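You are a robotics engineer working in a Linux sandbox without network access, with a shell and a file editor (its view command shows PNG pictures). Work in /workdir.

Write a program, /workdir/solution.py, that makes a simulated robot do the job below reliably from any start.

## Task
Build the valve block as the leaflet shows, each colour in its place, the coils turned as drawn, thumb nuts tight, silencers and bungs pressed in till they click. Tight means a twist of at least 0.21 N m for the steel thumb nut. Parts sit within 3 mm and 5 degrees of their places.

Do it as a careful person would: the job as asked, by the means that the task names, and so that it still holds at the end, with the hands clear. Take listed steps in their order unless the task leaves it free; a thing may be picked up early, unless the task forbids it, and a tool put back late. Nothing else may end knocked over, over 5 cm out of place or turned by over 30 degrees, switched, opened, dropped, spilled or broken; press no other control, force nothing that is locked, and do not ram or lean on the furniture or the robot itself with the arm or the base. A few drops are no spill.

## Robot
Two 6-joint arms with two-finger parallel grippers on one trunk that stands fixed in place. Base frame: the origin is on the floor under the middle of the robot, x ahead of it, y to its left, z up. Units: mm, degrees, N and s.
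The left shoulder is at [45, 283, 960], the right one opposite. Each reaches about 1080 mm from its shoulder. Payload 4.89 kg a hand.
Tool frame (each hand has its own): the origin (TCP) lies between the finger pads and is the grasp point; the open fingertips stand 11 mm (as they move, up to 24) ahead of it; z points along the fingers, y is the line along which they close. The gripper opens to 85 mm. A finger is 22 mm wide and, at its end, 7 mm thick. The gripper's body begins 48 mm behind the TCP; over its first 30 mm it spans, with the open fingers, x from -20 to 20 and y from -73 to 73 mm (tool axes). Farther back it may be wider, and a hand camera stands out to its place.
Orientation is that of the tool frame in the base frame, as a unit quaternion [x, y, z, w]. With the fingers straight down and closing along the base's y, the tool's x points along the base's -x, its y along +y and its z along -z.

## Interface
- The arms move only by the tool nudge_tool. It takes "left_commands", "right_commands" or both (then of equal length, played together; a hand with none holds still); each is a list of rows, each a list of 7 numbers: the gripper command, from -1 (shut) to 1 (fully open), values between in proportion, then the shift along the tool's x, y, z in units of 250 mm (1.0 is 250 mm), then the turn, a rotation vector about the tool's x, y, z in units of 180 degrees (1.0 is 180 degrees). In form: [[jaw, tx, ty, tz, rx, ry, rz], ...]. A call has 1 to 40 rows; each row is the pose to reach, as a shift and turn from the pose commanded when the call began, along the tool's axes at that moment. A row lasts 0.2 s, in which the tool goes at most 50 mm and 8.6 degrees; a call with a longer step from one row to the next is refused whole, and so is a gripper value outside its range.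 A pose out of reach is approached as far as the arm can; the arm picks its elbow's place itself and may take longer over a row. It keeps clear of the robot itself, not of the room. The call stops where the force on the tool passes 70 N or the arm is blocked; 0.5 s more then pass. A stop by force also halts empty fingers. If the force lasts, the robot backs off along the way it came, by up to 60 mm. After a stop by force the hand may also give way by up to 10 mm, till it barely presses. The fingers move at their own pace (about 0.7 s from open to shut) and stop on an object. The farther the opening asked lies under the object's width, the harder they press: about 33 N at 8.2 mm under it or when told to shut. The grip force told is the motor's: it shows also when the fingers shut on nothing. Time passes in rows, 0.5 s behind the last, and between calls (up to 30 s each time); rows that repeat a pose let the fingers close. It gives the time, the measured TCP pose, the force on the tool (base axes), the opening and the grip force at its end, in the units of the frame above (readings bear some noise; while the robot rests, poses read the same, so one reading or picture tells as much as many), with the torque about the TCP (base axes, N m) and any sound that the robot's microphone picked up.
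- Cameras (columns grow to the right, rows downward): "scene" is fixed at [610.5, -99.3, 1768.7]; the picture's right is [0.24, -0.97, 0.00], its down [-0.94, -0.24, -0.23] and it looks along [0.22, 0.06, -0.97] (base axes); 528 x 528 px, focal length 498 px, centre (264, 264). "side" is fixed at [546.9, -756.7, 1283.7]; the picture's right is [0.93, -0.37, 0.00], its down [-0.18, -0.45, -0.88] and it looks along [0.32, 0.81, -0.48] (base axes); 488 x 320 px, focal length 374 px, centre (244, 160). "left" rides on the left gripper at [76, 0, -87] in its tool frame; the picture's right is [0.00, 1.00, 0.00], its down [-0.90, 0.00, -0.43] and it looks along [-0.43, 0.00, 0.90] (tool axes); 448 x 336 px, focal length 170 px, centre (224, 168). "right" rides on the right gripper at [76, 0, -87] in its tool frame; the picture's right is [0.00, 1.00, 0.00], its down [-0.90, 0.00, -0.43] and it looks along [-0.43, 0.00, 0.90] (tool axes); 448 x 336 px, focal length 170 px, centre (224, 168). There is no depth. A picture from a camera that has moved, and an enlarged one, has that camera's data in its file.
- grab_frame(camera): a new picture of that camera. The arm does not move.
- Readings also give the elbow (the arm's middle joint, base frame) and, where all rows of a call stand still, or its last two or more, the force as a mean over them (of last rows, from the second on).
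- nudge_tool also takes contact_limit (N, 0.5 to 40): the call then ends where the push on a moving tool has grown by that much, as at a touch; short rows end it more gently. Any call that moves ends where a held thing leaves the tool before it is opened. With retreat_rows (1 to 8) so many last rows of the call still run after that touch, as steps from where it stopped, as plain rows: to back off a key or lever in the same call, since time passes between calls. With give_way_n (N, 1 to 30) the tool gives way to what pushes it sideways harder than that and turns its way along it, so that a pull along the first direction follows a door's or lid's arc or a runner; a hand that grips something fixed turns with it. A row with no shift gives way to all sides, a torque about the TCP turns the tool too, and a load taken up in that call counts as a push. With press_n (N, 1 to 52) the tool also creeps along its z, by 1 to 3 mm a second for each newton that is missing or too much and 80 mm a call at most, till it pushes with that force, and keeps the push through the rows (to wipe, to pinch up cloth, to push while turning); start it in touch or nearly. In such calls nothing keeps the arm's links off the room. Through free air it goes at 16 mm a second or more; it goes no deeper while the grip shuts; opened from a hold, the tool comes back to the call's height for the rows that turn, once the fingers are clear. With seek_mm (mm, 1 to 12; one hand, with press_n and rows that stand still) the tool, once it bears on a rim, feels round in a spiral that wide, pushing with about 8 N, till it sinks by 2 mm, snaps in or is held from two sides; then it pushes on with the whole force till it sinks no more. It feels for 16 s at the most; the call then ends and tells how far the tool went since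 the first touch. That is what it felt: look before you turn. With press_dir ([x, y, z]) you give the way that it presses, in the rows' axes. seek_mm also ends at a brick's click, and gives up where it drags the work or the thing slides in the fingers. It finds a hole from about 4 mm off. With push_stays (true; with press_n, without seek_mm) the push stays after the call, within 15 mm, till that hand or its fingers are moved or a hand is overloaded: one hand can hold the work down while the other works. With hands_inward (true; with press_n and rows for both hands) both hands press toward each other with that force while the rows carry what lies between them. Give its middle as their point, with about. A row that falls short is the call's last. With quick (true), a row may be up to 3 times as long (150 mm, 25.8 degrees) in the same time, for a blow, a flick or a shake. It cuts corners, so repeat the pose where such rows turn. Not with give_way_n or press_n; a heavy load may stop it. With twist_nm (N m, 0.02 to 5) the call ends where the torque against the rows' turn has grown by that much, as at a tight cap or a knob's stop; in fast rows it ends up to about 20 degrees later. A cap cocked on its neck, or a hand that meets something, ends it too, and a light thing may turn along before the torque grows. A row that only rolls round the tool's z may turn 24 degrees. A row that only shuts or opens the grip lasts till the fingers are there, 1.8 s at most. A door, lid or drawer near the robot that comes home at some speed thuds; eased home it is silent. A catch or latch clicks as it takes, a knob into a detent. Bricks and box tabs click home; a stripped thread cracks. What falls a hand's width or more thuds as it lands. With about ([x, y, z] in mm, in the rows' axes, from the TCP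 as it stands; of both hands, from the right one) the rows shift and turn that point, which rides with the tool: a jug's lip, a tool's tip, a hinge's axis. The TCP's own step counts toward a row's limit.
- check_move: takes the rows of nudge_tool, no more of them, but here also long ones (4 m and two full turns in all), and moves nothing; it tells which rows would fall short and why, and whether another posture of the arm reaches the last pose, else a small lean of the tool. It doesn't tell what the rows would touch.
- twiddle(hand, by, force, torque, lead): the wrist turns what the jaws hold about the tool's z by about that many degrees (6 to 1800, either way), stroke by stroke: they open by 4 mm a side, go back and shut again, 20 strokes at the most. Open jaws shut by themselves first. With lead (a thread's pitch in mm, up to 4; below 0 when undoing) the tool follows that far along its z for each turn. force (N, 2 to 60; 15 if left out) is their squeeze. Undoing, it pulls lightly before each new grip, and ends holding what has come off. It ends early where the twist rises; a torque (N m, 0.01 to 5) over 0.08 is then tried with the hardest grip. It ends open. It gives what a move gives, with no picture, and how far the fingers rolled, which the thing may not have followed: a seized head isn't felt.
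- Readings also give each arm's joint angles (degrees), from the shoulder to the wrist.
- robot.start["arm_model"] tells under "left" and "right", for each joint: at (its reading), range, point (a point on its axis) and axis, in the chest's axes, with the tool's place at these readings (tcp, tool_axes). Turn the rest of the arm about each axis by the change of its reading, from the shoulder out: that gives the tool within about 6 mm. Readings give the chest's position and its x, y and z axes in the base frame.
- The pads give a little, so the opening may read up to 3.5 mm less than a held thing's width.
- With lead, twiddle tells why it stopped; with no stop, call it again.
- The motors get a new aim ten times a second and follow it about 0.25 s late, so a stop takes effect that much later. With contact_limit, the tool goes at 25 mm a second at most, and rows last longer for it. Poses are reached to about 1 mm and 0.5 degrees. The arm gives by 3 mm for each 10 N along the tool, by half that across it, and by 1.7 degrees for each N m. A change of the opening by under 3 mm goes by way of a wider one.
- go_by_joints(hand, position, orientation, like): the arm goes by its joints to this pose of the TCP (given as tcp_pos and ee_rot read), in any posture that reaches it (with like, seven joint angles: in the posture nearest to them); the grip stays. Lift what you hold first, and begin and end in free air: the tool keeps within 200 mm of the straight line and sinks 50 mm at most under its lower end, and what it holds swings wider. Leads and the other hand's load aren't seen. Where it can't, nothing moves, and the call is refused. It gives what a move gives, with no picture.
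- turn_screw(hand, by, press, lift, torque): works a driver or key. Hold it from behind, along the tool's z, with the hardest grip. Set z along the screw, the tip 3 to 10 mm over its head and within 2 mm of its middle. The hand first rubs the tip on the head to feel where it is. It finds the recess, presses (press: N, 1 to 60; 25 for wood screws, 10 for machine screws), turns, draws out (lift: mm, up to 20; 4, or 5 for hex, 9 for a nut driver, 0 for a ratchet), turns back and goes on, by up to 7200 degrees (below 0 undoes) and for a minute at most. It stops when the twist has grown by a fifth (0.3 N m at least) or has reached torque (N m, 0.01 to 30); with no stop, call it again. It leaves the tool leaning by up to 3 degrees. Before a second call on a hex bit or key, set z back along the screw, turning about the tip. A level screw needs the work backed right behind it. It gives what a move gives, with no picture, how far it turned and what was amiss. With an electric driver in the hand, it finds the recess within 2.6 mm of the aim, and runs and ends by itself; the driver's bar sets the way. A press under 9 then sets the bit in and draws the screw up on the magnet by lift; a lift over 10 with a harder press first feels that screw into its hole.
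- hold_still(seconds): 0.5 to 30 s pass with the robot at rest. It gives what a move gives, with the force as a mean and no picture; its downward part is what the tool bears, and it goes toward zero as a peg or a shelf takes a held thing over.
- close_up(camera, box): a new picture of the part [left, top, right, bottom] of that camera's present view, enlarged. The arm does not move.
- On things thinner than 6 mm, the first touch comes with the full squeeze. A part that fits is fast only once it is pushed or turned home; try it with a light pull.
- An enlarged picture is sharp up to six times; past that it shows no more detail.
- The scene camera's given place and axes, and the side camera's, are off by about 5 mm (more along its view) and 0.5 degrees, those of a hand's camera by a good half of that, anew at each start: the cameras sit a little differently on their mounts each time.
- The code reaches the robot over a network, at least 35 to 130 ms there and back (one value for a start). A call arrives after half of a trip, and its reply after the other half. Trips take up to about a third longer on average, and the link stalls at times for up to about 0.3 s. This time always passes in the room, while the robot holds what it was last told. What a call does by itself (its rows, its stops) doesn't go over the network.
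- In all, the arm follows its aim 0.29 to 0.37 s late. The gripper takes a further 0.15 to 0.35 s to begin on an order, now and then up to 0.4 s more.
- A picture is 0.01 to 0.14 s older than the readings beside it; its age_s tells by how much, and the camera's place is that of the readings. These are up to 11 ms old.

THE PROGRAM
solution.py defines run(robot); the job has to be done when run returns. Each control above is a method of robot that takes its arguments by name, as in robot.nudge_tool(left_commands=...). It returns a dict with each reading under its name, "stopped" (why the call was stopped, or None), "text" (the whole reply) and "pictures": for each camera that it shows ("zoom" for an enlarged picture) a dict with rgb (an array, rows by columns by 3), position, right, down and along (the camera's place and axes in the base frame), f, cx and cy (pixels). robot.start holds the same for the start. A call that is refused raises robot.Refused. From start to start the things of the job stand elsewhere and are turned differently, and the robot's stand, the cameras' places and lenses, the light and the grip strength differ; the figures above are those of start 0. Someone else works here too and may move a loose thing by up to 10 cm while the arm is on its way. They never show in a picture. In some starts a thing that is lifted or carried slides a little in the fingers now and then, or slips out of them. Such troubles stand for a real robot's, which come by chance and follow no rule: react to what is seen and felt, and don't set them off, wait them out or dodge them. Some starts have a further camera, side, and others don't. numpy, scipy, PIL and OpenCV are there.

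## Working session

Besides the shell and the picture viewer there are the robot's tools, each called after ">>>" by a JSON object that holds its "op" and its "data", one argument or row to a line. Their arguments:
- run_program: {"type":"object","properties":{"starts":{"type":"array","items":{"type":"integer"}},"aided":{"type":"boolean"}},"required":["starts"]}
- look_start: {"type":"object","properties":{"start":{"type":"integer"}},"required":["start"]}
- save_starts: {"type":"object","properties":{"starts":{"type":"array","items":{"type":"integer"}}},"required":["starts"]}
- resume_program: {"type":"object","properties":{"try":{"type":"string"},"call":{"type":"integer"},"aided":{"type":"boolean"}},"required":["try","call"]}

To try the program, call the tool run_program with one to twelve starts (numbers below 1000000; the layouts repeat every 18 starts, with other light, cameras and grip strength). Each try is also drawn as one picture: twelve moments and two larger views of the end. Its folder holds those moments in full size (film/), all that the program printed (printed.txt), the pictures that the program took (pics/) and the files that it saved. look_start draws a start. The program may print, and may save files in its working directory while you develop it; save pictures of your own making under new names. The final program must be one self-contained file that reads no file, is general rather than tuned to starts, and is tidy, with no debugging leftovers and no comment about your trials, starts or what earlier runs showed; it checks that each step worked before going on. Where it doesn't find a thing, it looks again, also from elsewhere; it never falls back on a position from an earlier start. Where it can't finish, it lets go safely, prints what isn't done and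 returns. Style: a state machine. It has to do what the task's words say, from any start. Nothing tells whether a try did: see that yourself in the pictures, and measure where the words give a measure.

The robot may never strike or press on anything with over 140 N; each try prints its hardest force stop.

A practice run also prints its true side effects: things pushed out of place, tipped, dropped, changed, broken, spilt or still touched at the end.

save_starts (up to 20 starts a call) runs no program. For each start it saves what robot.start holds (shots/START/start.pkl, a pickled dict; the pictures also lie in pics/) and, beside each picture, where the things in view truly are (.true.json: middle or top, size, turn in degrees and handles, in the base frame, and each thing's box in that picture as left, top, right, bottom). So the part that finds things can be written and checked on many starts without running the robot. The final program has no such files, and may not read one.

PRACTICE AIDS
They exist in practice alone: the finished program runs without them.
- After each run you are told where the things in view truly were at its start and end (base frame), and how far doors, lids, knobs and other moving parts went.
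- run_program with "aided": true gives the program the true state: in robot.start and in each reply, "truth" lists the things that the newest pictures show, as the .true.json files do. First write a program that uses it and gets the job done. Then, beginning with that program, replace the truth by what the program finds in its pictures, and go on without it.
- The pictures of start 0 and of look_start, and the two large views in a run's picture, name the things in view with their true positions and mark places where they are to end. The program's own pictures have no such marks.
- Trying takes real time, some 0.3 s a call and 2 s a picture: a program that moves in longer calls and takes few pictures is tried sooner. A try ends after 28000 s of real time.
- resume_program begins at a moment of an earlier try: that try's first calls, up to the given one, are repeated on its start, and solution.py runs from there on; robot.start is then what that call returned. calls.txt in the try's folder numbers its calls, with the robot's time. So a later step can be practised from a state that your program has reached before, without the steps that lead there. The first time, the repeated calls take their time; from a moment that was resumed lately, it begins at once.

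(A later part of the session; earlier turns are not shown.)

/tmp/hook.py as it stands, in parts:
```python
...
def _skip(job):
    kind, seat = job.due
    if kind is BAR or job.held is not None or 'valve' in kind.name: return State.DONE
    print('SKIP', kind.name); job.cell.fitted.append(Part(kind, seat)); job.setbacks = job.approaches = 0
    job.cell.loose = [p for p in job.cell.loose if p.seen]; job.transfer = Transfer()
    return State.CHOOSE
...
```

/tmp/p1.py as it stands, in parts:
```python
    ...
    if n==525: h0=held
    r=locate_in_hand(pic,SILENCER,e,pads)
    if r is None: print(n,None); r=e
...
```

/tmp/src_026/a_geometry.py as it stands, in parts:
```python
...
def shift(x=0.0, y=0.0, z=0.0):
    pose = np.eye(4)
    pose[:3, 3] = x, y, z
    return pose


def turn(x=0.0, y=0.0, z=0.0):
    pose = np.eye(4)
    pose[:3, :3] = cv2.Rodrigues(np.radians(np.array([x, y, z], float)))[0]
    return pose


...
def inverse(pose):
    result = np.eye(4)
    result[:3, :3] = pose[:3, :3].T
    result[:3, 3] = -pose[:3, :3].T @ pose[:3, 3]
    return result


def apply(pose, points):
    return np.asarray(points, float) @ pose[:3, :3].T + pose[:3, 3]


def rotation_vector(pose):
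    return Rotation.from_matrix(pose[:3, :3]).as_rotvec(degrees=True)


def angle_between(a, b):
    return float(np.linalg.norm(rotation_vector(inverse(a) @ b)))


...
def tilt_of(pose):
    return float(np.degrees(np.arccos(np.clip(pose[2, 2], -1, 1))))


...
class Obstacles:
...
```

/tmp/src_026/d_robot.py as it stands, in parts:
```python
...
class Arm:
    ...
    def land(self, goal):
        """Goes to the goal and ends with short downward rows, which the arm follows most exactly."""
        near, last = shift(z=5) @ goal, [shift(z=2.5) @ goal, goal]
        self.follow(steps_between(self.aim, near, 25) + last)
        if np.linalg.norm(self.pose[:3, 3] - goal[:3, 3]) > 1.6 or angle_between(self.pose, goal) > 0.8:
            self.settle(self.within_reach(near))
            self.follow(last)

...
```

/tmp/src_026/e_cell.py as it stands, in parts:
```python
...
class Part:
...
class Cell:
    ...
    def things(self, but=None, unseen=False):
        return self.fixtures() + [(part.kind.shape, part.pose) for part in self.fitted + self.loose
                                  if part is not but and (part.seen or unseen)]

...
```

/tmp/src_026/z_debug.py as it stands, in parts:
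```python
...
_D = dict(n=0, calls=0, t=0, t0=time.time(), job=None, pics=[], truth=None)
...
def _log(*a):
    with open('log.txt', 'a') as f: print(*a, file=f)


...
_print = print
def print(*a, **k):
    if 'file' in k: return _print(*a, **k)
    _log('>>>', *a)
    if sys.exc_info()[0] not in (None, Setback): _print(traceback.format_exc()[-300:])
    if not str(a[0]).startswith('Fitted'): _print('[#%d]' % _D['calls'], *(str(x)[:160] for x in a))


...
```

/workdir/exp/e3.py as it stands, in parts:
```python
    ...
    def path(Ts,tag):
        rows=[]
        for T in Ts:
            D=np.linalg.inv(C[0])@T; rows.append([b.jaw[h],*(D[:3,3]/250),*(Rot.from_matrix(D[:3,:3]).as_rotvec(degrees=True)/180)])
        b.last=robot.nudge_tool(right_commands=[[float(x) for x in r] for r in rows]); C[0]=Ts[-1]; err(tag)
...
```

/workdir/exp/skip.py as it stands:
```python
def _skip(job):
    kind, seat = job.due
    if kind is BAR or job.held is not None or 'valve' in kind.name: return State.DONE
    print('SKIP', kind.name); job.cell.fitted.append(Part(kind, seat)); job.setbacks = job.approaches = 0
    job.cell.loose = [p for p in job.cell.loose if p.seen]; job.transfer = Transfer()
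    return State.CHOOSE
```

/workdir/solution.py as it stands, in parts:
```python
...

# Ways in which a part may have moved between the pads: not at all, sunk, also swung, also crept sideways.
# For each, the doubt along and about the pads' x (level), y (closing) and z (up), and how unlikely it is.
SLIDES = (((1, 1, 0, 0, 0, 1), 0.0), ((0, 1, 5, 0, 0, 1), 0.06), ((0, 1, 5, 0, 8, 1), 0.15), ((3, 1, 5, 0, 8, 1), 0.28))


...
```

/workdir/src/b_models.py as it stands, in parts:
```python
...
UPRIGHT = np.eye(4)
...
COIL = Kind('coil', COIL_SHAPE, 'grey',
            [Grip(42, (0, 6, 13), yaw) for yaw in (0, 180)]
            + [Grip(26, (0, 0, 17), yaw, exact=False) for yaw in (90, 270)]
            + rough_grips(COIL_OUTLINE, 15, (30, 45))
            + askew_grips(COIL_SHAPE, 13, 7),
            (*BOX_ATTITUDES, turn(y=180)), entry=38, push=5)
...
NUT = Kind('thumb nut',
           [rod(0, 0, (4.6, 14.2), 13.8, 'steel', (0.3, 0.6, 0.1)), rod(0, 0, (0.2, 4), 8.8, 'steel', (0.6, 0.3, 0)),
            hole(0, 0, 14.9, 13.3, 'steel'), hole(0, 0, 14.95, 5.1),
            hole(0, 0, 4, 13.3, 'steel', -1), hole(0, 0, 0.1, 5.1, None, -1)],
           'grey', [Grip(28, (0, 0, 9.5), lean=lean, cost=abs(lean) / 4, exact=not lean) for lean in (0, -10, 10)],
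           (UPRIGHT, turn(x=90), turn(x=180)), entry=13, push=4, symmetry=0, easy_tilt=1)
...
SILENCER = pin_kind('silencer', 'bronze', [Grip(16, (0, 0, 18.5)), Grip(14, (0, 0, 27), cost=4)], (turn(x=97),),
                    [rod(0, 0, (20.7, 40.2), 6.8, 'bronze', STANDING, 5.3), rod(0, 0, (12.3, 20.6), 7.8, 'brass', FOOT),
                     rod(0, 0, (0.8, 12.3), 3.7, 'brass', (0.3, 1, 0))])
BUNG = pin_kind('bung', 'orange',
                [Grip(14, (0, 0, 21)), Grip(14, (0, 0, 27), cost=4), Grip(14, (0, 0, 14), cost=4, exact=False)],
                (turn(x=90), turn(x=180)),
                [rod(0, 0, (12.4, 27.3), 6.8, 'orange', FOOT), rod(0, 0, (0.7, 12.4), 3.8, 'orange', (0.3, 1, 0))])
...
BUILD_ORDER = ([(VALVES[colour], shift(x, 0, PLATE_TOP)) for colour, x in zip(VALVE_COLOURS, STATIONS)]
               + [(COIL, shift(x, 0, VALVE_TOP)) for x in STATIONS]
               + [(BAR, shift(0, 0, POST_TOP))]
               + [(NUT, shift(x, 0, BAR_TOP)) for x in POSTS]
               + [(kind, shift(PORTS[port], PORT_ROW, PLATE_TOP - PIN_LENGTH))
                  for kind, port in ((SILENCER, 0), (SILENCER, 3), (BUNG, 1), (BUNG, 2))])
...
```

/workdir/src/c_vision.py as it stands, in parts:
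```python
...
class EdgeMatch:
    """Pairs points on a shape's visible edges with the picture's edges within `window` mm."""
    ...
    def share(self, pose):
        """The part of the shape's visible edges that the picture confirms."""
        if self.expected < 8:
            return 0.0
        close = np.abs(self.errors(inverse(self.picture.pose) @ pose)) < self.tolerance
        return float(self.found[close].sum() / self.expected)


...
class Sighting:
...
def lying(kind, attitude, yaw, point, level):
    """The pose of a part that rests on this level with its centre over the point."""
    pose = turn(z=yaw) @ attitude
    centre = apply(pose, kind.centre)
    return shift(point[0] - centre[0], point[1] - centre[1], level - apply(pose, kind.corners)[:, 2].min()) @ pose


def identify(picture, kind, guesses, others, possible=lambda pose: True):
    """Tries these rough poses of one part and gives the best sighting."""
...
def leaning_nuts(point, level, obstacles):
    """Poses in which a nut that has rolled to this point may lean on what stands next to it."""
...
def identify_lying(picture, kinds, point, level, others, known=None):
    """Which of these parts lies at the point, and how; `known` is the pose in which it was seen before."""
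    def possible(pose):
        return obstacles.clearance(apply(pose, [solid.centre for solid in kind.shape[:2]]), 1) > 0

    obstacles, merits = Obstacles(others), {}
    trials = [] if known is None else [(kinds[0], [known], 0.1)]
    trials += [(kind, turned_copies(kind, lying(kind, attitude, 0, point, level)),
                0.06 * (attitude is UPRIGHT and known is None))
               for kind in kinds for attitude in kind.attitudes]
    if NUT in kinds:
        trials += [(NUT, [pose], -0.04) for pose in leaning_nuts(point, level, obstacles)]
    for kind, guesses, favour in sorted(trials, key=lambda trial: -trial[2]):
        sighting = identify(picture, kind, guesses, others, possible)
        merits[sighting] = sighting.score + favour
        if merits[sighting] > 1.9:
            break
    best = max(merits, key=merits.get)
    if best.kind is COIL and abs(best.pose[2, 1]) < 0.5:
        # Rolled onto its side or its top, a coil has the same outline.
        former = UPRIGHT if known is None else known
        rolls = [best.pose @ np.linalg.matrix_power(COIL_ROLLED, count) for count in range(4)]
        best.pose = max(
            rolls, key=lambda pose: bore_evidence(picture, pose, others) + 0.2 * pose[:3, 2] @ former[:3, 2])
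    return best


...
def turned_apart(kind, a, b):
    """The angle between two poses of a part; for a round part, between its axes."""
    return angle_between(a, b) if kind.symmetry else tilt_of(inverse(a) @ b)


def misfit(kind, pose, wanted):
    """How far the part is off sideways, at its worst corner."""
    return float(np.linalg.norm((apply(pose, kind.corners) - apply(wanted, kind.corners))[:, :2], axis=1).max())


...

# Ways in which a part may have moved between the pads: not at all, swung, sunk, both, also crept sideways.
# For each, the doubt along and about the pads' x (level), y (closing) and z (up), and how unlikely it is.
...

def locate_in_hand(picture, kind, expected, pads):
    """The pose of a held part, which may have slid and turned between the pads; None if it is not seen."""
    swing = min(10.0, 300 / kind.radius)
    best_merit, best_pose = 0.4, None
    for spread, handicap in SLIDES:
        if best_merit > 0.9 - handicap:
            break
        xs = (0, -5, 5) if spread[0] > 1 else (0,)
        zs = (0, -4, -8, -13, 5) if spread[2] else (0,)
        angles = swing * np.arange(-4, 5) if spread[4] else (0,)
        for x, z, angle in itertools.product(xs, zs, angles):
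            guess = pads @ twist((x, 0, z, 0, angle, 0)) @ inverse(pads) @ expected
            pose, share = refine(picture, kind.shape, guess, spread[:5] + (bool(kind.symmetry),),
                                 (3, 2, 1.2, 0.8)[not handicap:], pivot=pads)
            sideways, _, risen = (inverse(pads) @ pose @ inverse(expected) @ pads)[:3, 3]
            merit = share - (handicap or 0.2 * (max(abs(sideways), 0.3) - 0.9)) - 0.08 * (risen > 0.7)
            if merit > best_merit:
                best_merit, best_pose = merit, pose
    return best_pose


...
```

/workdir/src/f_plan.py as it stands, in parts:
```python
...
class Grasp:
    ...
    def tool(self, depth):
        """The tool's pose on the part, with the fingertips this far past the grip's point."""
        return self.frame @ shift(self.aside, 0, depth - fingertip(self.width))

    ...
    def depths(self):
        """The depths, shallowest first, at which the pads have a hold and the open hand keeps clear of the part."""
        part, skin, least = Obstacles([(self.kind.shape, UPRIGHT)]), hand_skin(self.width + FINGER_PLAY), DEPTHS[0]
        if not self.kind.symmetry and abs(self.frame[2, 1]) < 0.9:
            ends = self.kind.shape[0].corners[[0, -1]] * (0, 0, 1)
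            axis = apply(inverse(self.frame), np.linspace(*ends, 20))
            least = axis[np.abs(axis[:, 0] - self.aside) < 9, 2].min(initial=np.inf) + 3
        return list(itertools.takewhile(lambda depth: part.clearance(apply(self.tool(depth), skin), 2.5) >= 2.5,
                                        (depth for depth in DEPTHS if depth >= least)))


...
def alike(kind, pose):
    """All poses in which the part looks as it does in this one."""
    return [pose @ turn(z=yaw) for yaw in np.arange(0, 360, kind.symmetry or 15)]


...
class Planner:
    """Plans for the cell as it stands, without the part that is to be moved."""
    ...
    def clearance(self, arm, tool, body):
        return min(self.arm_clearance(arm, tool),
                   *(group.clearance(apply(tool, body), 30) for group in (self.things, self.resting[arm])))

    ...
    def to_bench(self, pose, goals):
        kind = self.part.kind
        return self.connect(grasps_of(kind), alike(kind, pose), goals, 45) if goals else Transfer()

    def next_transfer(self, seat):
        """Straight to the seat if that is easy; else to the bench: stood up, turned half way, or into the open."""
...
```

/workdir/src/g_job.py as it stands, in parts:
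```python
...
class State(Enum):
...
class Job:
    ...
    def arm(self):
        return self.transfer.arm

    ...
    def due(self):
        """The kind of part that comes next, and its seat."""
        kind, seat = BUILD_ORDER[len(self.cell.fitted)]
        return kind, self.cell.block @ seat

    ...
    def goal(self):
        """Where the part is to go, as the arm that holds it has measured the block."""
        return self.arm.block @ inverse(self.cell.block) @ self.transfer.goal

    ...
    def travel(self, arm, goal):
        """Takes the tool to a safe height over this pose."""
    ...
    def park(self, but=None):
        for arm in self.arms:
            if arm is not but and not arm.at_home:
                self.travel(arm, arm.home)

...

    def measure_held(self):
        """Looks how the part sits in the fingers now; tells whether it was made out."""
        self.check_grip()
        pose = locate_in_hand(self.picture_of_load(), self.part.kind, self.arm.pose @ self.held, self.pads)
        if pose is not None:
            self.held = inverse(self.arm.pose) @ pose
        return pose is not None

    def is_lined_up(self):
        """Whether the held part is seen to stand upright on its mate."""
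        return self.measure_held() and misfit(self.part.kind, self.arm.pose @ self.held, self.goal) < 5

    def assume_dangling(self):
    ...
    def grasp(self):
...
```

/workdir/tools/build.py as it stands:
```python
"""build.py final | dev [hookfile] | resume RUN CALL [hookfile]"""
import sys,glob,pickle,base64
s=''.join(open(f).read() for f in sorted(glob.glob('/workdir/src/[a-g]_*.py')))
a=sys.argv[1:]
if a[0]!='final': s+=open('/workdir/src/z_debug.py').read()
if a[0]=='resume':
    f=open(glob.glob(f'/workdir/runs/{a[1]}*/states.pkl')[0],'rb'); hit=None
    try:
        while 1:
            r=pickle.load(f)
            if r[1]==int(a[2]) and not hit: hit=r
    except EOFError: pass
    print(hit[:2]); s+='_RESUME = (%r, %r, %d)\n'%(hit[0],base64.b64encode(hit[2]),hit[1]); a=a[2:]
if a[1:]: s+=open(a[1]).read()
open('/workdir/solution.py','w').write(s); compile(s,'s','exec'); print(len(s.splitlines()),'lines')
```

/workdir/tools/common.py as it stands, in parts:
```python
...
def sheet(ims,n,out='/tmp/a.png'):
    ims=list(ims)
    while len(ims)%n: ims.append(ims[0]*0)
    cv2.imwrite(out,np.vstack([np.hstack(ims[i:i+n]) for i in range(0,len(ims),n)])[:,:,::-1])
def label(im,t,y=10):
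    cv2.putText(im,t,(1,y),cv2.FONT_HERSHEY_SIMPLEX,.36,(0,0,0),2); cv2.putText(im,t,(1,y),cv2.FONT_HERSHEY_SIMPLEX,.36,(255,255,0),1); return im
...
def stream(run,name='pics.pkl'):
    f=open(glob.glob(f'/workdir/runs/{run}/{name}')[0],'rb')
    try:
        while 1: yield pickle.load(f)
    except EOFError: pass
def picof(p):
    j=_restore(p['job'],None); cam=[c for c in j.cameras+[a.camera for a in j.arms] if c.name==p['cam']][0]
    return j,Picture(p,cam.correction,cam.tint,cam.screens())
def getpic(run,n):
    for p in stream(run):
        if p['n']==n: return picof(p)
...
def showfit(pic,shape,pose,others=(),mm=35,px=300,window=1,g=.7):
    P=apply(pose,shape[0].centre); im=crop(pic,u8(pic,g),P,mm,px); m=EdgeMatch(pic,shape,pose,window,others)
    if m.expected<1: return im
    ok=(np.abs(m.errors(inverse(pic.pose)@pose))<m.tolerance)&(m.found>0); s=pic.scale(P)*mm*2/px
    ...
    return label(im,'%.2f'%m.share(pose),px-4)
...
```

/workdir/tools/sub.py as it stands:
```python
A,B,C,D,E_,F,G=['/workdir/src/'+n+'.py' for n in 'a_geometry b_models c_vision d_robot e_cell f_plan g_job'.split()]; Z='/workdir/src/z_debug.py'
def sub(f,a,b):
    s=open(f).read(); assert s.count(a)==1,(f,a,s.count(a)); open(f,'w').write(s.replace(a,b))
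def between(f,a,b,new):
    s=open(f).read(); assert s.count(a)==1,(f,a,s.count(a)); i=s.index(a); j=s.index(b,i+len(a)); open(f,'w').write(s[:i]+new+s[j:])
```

```bash
cd /workdir; cat > /tmp/e.py <<'E'
exec(open('/workdir/tools/sub.py').read())
sub(F,'''            ends = self.kind.shape[0].corners[[0, -1]] * (0, 0, 1)
''','''            gripped = min(self.kind.shape, key=lambda solid: abs(np.ptp(solid.corners[:, 0]) - self.width) > 3)
            ends = gripped.corners[[0, -1]] * (0, 0, 1)
''')
E
python /tmp/e.py; cat > /tmp/p4.py <<'E'
exec(open('/workdir/tools/common.py').read())
from multiprocessing import Pool
for n in (411,412,458,465,469):
    j,pic=getpic('027_start18015',n); o=[t for t in j.cell.things() if t[0] is not NUT.shape]
    for P in ([748.,-35,750],[745,-35,750]):
        s=identify_lying(pic,[NUT],np.array(P),j.cell.level,o); print(n,s.centre,s.pose[:3,2],'%.2f %.2f'%(s.colours,s.edges),s.sure)
    if n==465: keep=s
part=Part(NUT,keep.pose); j.cell.loose=[p for p in j.cell.loose if p.kind is not NUT]+[part]
t=Planner(j.cell,j.arms,part).next_transfer(j.due[1]); print(t.cost,t.seats,180-tilt_of(t.source@t.tool),180-tilt_of(t.goal@t.tool),t.tool[:3,3])
# pins lying on the plate
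j.cell.loose=[]; j.cell.fitted=[Part(k,j.cell.block@s) for k,s in BUILD_ORDER[:12]]
def one(i):
    rng=np.random.default_rng(i); ob=Obstacles(j.cell.things())
    while 1:
        k=(SILENCER,BUNG)[i%2]; P,yaw=((89,-39,0),152) if i==0 else ((rng.uniform(20,115),rng.uniform(-70,-20),0),rng.uniform(0,360))
        pose=j.cell.block@lying(k,k.attitudes[0],yaw,P,30)
        if i==0: pose=pose@shift(z=10)
        if ob.clearance(apply(shift(z=2)@pose,k.corners),3)>0.3 or i==0: break
    out=[]
    part=Part(k,pose,perched=True); j.cell.loose=[part]
    t=Planner(j.cell,j.arms,part).next_transfer(None)
    return i,k.name,np.round(P[:2]),round(yaw),round(t.cost,1),t.grasp and t.grasp.width
with Pool(6) as P: R=P.map(one,range(36))
print(*R[0]); print([r[5] for r in R])
for r in R:
    if not r[5]: print(*r)
E
OMP_NUM_THREADS=1 python /tmp/p4.py
```

```text
411 [748.23 -34.81 754.11] [-0.71  0.03  0.71] 0.95 0.82 True
411 [748.16 -34.81 754.11] [-0.71  0.04  0.71] 0.95 0.78 True
412 [748.37 -34.9  754.11] [-0.71  0.02  0.71] 0.94 0.75 True
412 [748.03 -34.84 754.11] [-0.71  0.03  0.71] 0.96 0.76 True
458 [744.87 -35.19 750.07] [0. 0. 1.] 0.75 0.74 True
458 [744.88 -35.15 750.07] [0. 0. 1.] 0.74 0.74 True
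465 [745.25 -34.73 750.07] [0. 0. 1.] 0.82 0.83 True
465 [745.25 -34.73 750.07] [0. 0. 1.] 0.82 0.82 True
469 [746.21 -34.28 746.32] [ 0. -0. -1.] 0.81 0.54 False
469 [744.24 -34.48 750.07] [0. 0. 1.] 0.74 0.65 True
1.164985707263843 True 0.0 0.0 [-0.    0.   26.32]
0 silencer [ 89 -39] 152 17.5 8
[8, 14, 40, 14, 14, 14, 16, 14, 34, 14, 16, 23, 16, 28, 16, 27, 16, 14, 39, 27, 16, 14, 40, 27, 16, 14, 16, 14, 8, 14, 16, 14, 8, 23, 39, 14]
```

```bash
cd /workdir; cat > /tmp/p3.py <<'E'
exec(open('/workdir/tools/common.py').read())
ims=[]
for n in (458,465,469):
    j,pic=getpic('027_start18015',n); o=[t for t in j.cell.things() if t[0] is not NUT.shape]; P=np.array([748.,-35,750])
    for g in leaning_nuts(P,j.cell.level,Obstacles(o))[:2]:
        s=identify(pic,NUT,[g],o)
        print(n,g[:3,2],s.centre,s.pose[:3,2],'%.2f %.2f'%(s.colours,s.edges))
        ims.append(label(showfit(pic,NUT.shape,s.pose,o,mm=28,px=200),f'{n}'))
sheet(ims,6)
E
python /tmp/p3.py; sed -n 302,367p src/c_vision.py
```

```text
458 [-0.71  0.    0.71] [743.06 -35.78 754.11] [-0.71  0.01  0.71] 0.57 0.47
458 [-0.94  0.    0.34] [741.8  -42.41 755.52] [-0.94 -0.02  0.34] 0.76 0.31
465 [-0.71  0.    0.71] [747.62 -34.81 754.11] [-0.71  0.02  0.71] 0.63 0.89
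465 [-0.94  0.    0.34] [740.79 -34.37 755.52] [-0.94  0.04  0.34] 0.89 0.19
469 [-0.71  0.    0.71] [747.65 -34.5  754.11] [-0.71  0.04  0.71] 0.42 0.96
469 [-0.94  0.    0.34] [733.44 -33.09 755.52] [-0.94 -0.06  0.34] 0.85 0.44
class Patch:
    """A coarse grid of pixels round a point, on which shapes are compared with the picture's colours.

    The part is told from its background by the colour `key`.
    """

    def __init__(self, picture, kind, point, others, key):
        self.picture, self.kind = picture, kind
        radius = kind.radius
        cell = max(0.9, radius / 45, min(radius / 22, 1.6))
        self.step = cell * picture.scale(point)
        self.slide = int(12 / cell)
        line = np.arange(-int(1.2 * radius / cell) - self.slide - 3, int(1.2 * radius / cell) + self.slide + 4)
        self.grid = np.dstack(np.meshgrid(line, line)) * self.step + picture.project(point)
        self.rays = picture.rays(self.grid).reshape(-1, 3)
        hidden, alike = (picture.cover(things, self.rays).reshape(self.grid.shape[:2])
                         for things in (others, look_alikes(others, key)))
        self.shown = picture.holds(self.grid) & (hidden > picture.focal / picture.scale(point))
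        plain = self.shown & np.isinf(alike)
        telling = plain if key == 'grey' else self.shown
        self.evidence = {solid.colour: (2 * picture.colour_at(solid.colour, self.grid) - 1) * telling
                         for solid in kind.shape if solid.colour}
        self.evidence['mirror'] = (0.3 + 0.7 * picture.colour_at('mirror', self.grid)) * plain
        self.bare = picture.holds(self.grid) & ((picture.colour_at('bench', self.grid) > 0.3) | np.isfinite(hidden))
        self.spill = picture.colour_at(key, self.grid) * plain

    def mirrors_bench(self, depth):
        """Where a bright surface at these depths shows the bench's colour instead of its own."""
        rays = self.rays.reshape(*depth.shape, 3)
        normals = unit(np.cross(*np.gradient(rays * depth[..., None], axis=(0, 1))))
        return unit(rays - 2 * normals * np.sum(rays * normals, axis=2, keepdims=True))[..., 2] < 0

    def isolation(self, pose):
        """The share of a band round the part that shows bare bench or known things."""
        body = (self.picture.trace(self.kind.shape, pose, self.rays)[1] >= 0).reshape(self.bare.shape).astype(np.uint8)
        return float(self.bare[cv2.dilate(body, np.ones((13, 13))) > cv2.dilate(body, np.ones((7, 7)))].mean())

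    def compare(self, pose, slide=0):
        """Slides the pose by up to so many cells to where the colours agree best.

        Gives the agreement (1: perfect) for the whole part and for as much as is in view, and that pose.
        """
        depth, index = (values.reshape(self.grid.shape[:2])
                        for values in self.picture.trace(self.kind.shape, pose, self.rays))
        body = (index >= 0).astype(np.uint8)
        inner = np.s_[slide:len(index) - slide, slide:len(index) - slide]

        def overlap(image, mask):
            return cv2.matchTemplate(image, mask[inner].astype(np.float32), cv2.TM_CCORR)

        score = -overlap(self.spill, cv2.dilate(body, np.ones((7, 7))) - cv2.dilate(body, np.ones((3, 3))))
        index[cv2.erode(body, np.ones((3, 3))) == 0] = -1
        if self.kind is NUT:
            index[self.mirrors_bench(np.where(body, depth, 0)) & (index >= 0)] = len(NUT.shape)
        whole = seen = 1.0
        for number, colour in enumerate([solid.colour for solid in self.kind.shape] + ['mirror']):
            mask = index == number
            if colour and mask.any():
                score += overlap(self.evidence[colour], mask)
                whole, seen = whole + mask.sum(), seen + (mask & self.shown).sum()
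        row, column = np.unravel_index(score.argmax(), score.shape)
        centre = apply(pose, self.kind.centre)
        pixel = self.picture.project(centre) + (np.array([column, row]) - slide) * self.step
        moved = shift(*(self.picture.on_level(pixel, centre[2]) - centre)) @ pose if slide else pose
        return float(score.max() / whole), float(score.max() / max(seen, 0.6 * whole)), moved
```

View /tmp/a.png

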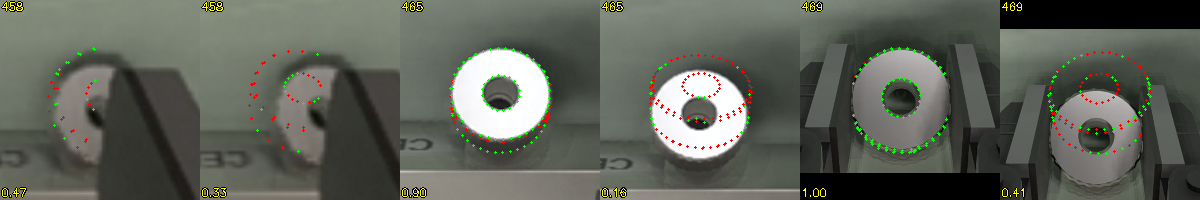

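```bash
cd /workdir; cat > /tmp/e.py <<'E'
exec(open('/workdir/tools/sub.py').read())
sub(C,'''    if NUT in kinds:
        trials += [(NUT, [pose], -0.04) for pose in leaning_nuts(point, level, obstacles)]
''','')
sub(C,'''    best = max(merits, key=merits.get)
    if best.kind is COIL''','''    best, former = max(merits, key=merits.get), UPRIGHT if known is None else known
    if best.kind is NUT and best.colours > 0.6:
        # Seen against something grey, only its edges tell whether a nut leans on it.
        rivals = [identify(picture, NUT, [pose], others) for pose in leaning_nuts(best.centre, level, obstacles)]
        nut = max([best, *rivals], key=lambda nut: nut.edges + 0.12 * (turned_apart(NUT, nut.pose, former) < 15))
        best = Sighting(NUT, nut.pose, best.colours, nut.edges) if nut.edges > 0.7 else best
    if best.kind is COIL''')
sub(C,'''        former = UPRIGHT if known is None else known
        rolls''','''        rolls''')
E
python /tmp/e.py; cat > /tmp/p5.py <<'E'
exec(open('/workdir/tools/common.py').read())
from multiprocessing import Pool
known=None
for n in (411,458,465,469):
    j,pic=getpic('027_start18015',n); o=[t for t in j.cell.things() if t[0] is not NUT.shape]
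    s=identify_lying(pic,[NUT],np.array([748.,-35,750]),j.cell.level,o,known); print(n,s.centre,s.pose[:3,2],'%.2f %.2f'%(s.colours,s.edges),s.sure)
    if known is None: known=s.pose
part=Part(NUT,s.pose); j.cell.loose=[p for p in j.cell.loose if p.kind is not NUT]+[part]
t=Planner(j.cell,j.arms,part).next_transfer(j.due[1]); print(t.cost,t.seats,180-tilt_of(t.source@t.tool),180-tilt_of(t.goal@t.tool),t.tool[:3,3])
def six(p): return np.r_[p[:3,3],rotation_vector(p)]
NEW=SLIDES; OLD=SLIDES[:1]+SLIDES[2:]
def one(run):
    global SLIDES
    out=[]; n=0
    for p in stream(run):
        if p['state'] not in('CARRY','INSERT','BACK_OFF','PRESS_HOME'): continue
        j,pic=picof(p); k=j.part.kind; e=j.arm.pose@j.held; n+=1
        SLIDES=NEW; b=locate_in_hand(pic,k,e,j.pads)
        if b is not None and angle_between(b,e)<0.5: continue
        SLIDES=OLD; a=locate_in_hand(pic,k,e,j.pads)
        if (a is None)!=(b is None) or a is not None and misfit(k,a,b)>0.3:
            f=lambda r: None if r is None else (six(inverse(j.pads)@r@inverse(e)@j.pads)[[0,2,4]].round(1),round(EdgeMatch(pic,k.shape,r,.8).share(r),2))
            nm=k.name.split(); ts=[t for t in p['truth'] or [] if nm[0] in t['name'] and nm[-1] in t['name']]
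            t=ts and min(ts,key=lambda t:np.linalg.norm(t['centre']-j.arm.pose[:3,3]))
            out.append((run,p['n'],k.name,*(f(a) or [None]),*(f(b) or [None]),'tilts',a is not None and round(tilt_of(a),1),round(tilt_of(b),1),'true',t and t['tilt']))
    return n,out
runs=[os.path.basename(r) for r in sorted(glob.glob('/workdir/runs/02[12357]_*'))]
with Pool(6) as P: R=P.map(one,runs)
print(sum(r[0] for r in R))
for r in sum((r[1] for r in R),[]): print(*r)
E
OMP_NUM_THREADS=1 timeout 550 python /tmp/p5.py
```

```text
411 [748.14 -34.82 754.11] [-0.71  0.04  0.71] 0.92 0.78 True
458 [744.87 -35.19 750.07] [0. 0. 1.] 0.75 0.74 True
465 [747.62 -34.82 754.11] [-0.71  0.02  0.71] 0.82 0.88 True
469 [747.64 -34.22 754.11] [-0.71 -0.01  0.71] 0.39 0.97 False
5.81144333682263 True 45.0 0.0 [-0.    0.   29.32]
914
021_start107 198 bung [ 0.1 -1.3 38.5] 0.62 [ 0.  -0.  39.7] 0.66 tilts 38.4 39.6 true 90
021_start115 246 silencer [ 0.   1.7 -3.7] 0.93 [ 0.  -0.  11.5] 0.81 tilts 3.8 11.5 true 0
021_start115 278 bung [  0.6  -8.2 -24.3] 0.77 [  0.    0.  -22.7] 0.74 tilts 24.3 22.7 true 90
021_start115 316 bung [-0.4 -2.5  3.1] 0.7 [  0.    0.  -14.8] 0.77 tilts 3.1 14.8 true 2
021_start116 201 silencer [-0.   0.3  6.7] 0.89 [-0.   0.   7.9] 0.91 tilts 6.4 7.7 true 0
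021_start116 258 bung [-0.   0.4 31.2] 0.8 [-0.   0.  29.6] 0.74 tilts 58.9 60.6 true 85
021_start116 321 bung [-0.   0.8 -0. ] 0.92 [-0.  0. -5.] 0.98 tilts 0.0 4.9 true 2
021_start118 182 silencer [ 0.5  0.4 12.3] 0.61 [-0.   0.  10.2] 0.66 tilts 12.4 10.3 true 97
021_start118 223 silencer [-0.   1.2 -3.3] 0.89 [-0.   0.   6.8] 0.73 tilts 3.3 6.8 true 0
021_start118 672 thumb nut [-0.   0.7 -0. ] 0.84 [0. 0. 9.] 0.79 tilts 89.9 98.9 true 90
022_start117 388 coil [ 0.6 -0.   0. ] 0.58 [ 0.  -0.   3.6] 0.71 tilts 0.4 3.7 true 0
027_start18015 139 blue valve [ 1.  0. -0.] 0.72 [0.  0.  2.9] 0.73 tilts 0.1 3.0 true 0
```

```bash
cd /workdir; cat > /tmp/e.py <<'E'
exec(open('/workdir/tools/sub.py').read())
between(C,"# Ways in which a part may have moved","\n\ndef locate_in_hand",
'''# Ways in which a part may have moved between the pads: not at all, sunk, also swung, also crept sideways.
# For each, the doubt along and about the pads' x (level), y (closing) and z (up), and how unlikely it is.
SLIDES = (((1, 1, 0, 0, 0, 1), 0.0), ((0, 1, 5, 0, 0, 1), 0.06), ((0, 1, 5, 0, 8, 1), 0.15), ((3, 1, 5, 0, 8, 1), 0.28))
''')
sub(C,'''def locate_in_hand(picture, kind, expected, pads):
    """The pose of a held part, which may have slid and turned between the pads; None if it is not seen."""
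''','''def locate_in_hand(picture, kind, expected, pads, touched=False):
    """The pose of a held part, which may have slid and turned, the more so after a touch; None if it is not seen."""
''')
sub(C,'''    for spread, handicap in SLIDES:
''','''    for spread, handicap in SLIDES:
        handicap *= 0.4 if touched else 1
''')
sub(G,'''    def measure_held(self):''','''    def measure_held(self, touched=False):''')
sub(G,'''self.part.kind, self.arm.pose @ self.held, self.pads)''','''self.part.kind, self.arm.pose @ self.held, self.pads, touched)''')
sub(G,'''        self.measure_held()
        if self.misses > 3:''','''        self.measure_held(touched=True)
        if self.misses > 3:''')
E
python /tmp/e.py; python - <<'E'
s=open('/tmp/p5.py').read()
s=s[:s.index('known=None')]+s[s.index('def six'):]
s=s.replace("('CARRY','INSERT','BACK_OFF','PRESS_HOME')","('BACK_OFF',)").replace("SLIDES=NEW; b=locate_in_hand(pic,k,e,j.pads)","b=locate_in_hand(pic,k,e,j.pads,True)").replace("SLIDES=OLD; ","").replace("        if b is not None and angle_between(b,e)<0.5: continue\n","").replace("02[12357]_*","02[012357]_*")
open('/tmp/p6.py','w').write(s)
E
OMP_NUM_THREADS=1 timeout 550 python /tmp/p6.py; sed -i 's/r=locate_in_hand(pic,SILENCER,e,pads)$/r=locate_in_hand(pic,SILENCER,e,pads,n==531)/' /tmp/p1.py; python /tmp/p1.py | sed -n '4,9p'
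```

```text
525 [ 0.05  0.01  0.   -0.    0.   -0.  ] tip off [ 0.24 -0.38 69.02] tilt 0.38917082685650145
527 [ 0.  0.  0. -0.  0.  0.] tip off [-0.86  0.52 17.82] tilt 0.39296992082812837
531 [-0.    0.02  0.12  0.    3.65  0.  ] tip off [-0.26  0.33 18.27] tilt 3.7130676265575273
535 [ 0.   -0.01  0.    0.   -0.    0.  ] tip off [-1.76  0.9  18.78] tilt 3.708566576677809
537 [-0.    0.01  0.    0.   -0.   -0.  ] tip off [-2.08  0.52 18.97] tilt 3.71624074139675
539 [-0.   -0.01  0.   -0.   -0.   -0.  ] tip off [-3.5   1.75 18.45] tilt 3.7318779759298533multiprocessing.pool.RemoteTraceback: 
"""
Traceback (most recent call last):
  File "/tmp/p6.py", line 8, in one
    for p in stream(run):
             ~~~~~~^^^^^
  File "<string>", line 36, in stream
IndexError: list index out of range
"""

The above exception was the direct cause of the following exception:

Traceback (most recent call last):
  File "/tmp/p6.py", line 20, in <module>
    with Pool(6) as P: R=P.map(one,runs)
                         ~~~~~^^^^^^^^^^
IndexError: list index out of range
```

```bash
cd /workdir; sed -i "s#runs=\[os.path.basename(r) for r in sorted(glob.glob('/workdir/runs/02\[012357\]_\*'))\]#runs=[r.split('/')[-2] for r in sorted(glob.glob('/workdir/runs/02[12357]_*/pics.pkl'))]#" /tmp/p6.py; OMP_NUM_THREADS=1 timeout 550 python /tmp/p6.py 2>&1 | tail -12; df -h /workdir | tail -1
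```

```text
16
021_start118 446 thumb nut [-0.2  0.  -0. ] 0.66 [-0.   0.5 -3.8] 0.99 tilts 0.2 4.0 true 4
/dev/vda        252G   15G   68G  18% /
```

```bash
cd /workdir; cat > exp/miss.py <<'E'
BUILD_ORDER[:] = [BUILD_ORDER[i] for i in (0, 3, 11, 13, 12, 14, 8, 9, 10, 1, 2, 4, 5, 6, 7)]
_cnt, _blk = {}, {}
def _hook(job, state):
    if time.time() - _D['t0'] > 2400 or job.cell and len(job.cell.fitted) >= 9: return State.DONE
    if job.setbacks >= 4: return _skip(job)
    n = job.cell and len(job.cell.fitted)
    if _blk and state not in (State.INSERT, State.BACK_OFF, State.CLICK_IN):
        for a, b in _blk.items(): a.block = b
        _blk.clear()
        if state in (State.CHECK_SEAT, State.PUSH_IN): job.part.pose = job.goal
    if state is State.INSERT and n in (2, 3, 4, 5, 7):
        c = _cnt[n] = _cnt.get(n, 0) + 1
        rng = np.random.default_rng(int(_D['t'] * 10))
        b = _blk.setdefault(job.arm, job.arm.block); job.arm.block = b
        if c <= {2: 1, 3: 2, 4: 4, 5: 3, 7: 3}[n]:
            r = rng.uniform(2.5, 4) if c == 1 else rng.uniform(6, 10)
            job.arm.block = shift(*apply(turn(z=rng.uniform(0, 360)), (r, 0, 0))) @ b
            _log('>>> AIM OFF %.1f' % r)
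    if state is State.BACK_OFF: _print('b%d' % n, end=' ')
    if state is State.GRASP and n == 8 and 'lean' not in _cnt:
        rng = np.random.default_rng(int(_D['t'] * 10)); cell = job.cell; goals = []
        tilt = (45, 45, 68)[int(rng.integers(3))]
        for x in (-60, 0, 60):
            g = lying(NUT, turn(x=tilt), 0, (x, -95, 0), 0)
            g = cell.block @ shift(y=-79.5 - apply(g, NUT.corners)[:, 1].max()) @ g
            goals += [(0, p) for p in alike(NUT, g)]
        t = Planner(cell, job.arms, job.part).to_bench(job.part.pose, goals); _cnt['lean'] = 0
        if t.arm:
            job.transfer = t; job.park(but=t.arm); job.travel(t.arm, t.source @ t.tool); _cnt['lean'] = 1; print('LEAN', tilt)
            t.arm.land(shift(z=50) @ t.source @ t.tool)
    if state is State.CHOOSE and _cnt.get('lean') == 1:
        _cnt['lean'] = 2; p = job.part
        p.pose, p.seen, p.tumbled = lying(NUT, UPRIGHT, 0, p.centre - job.cell.block[:3, 1] * 60, job.cell.level), False, True
        return State.SURVEY
E
cat exp/skip.py exp/miss.py > /tmp/hook.py; python tools/build.py dev /tmp/hook.py
```

```text
2646 lines
```

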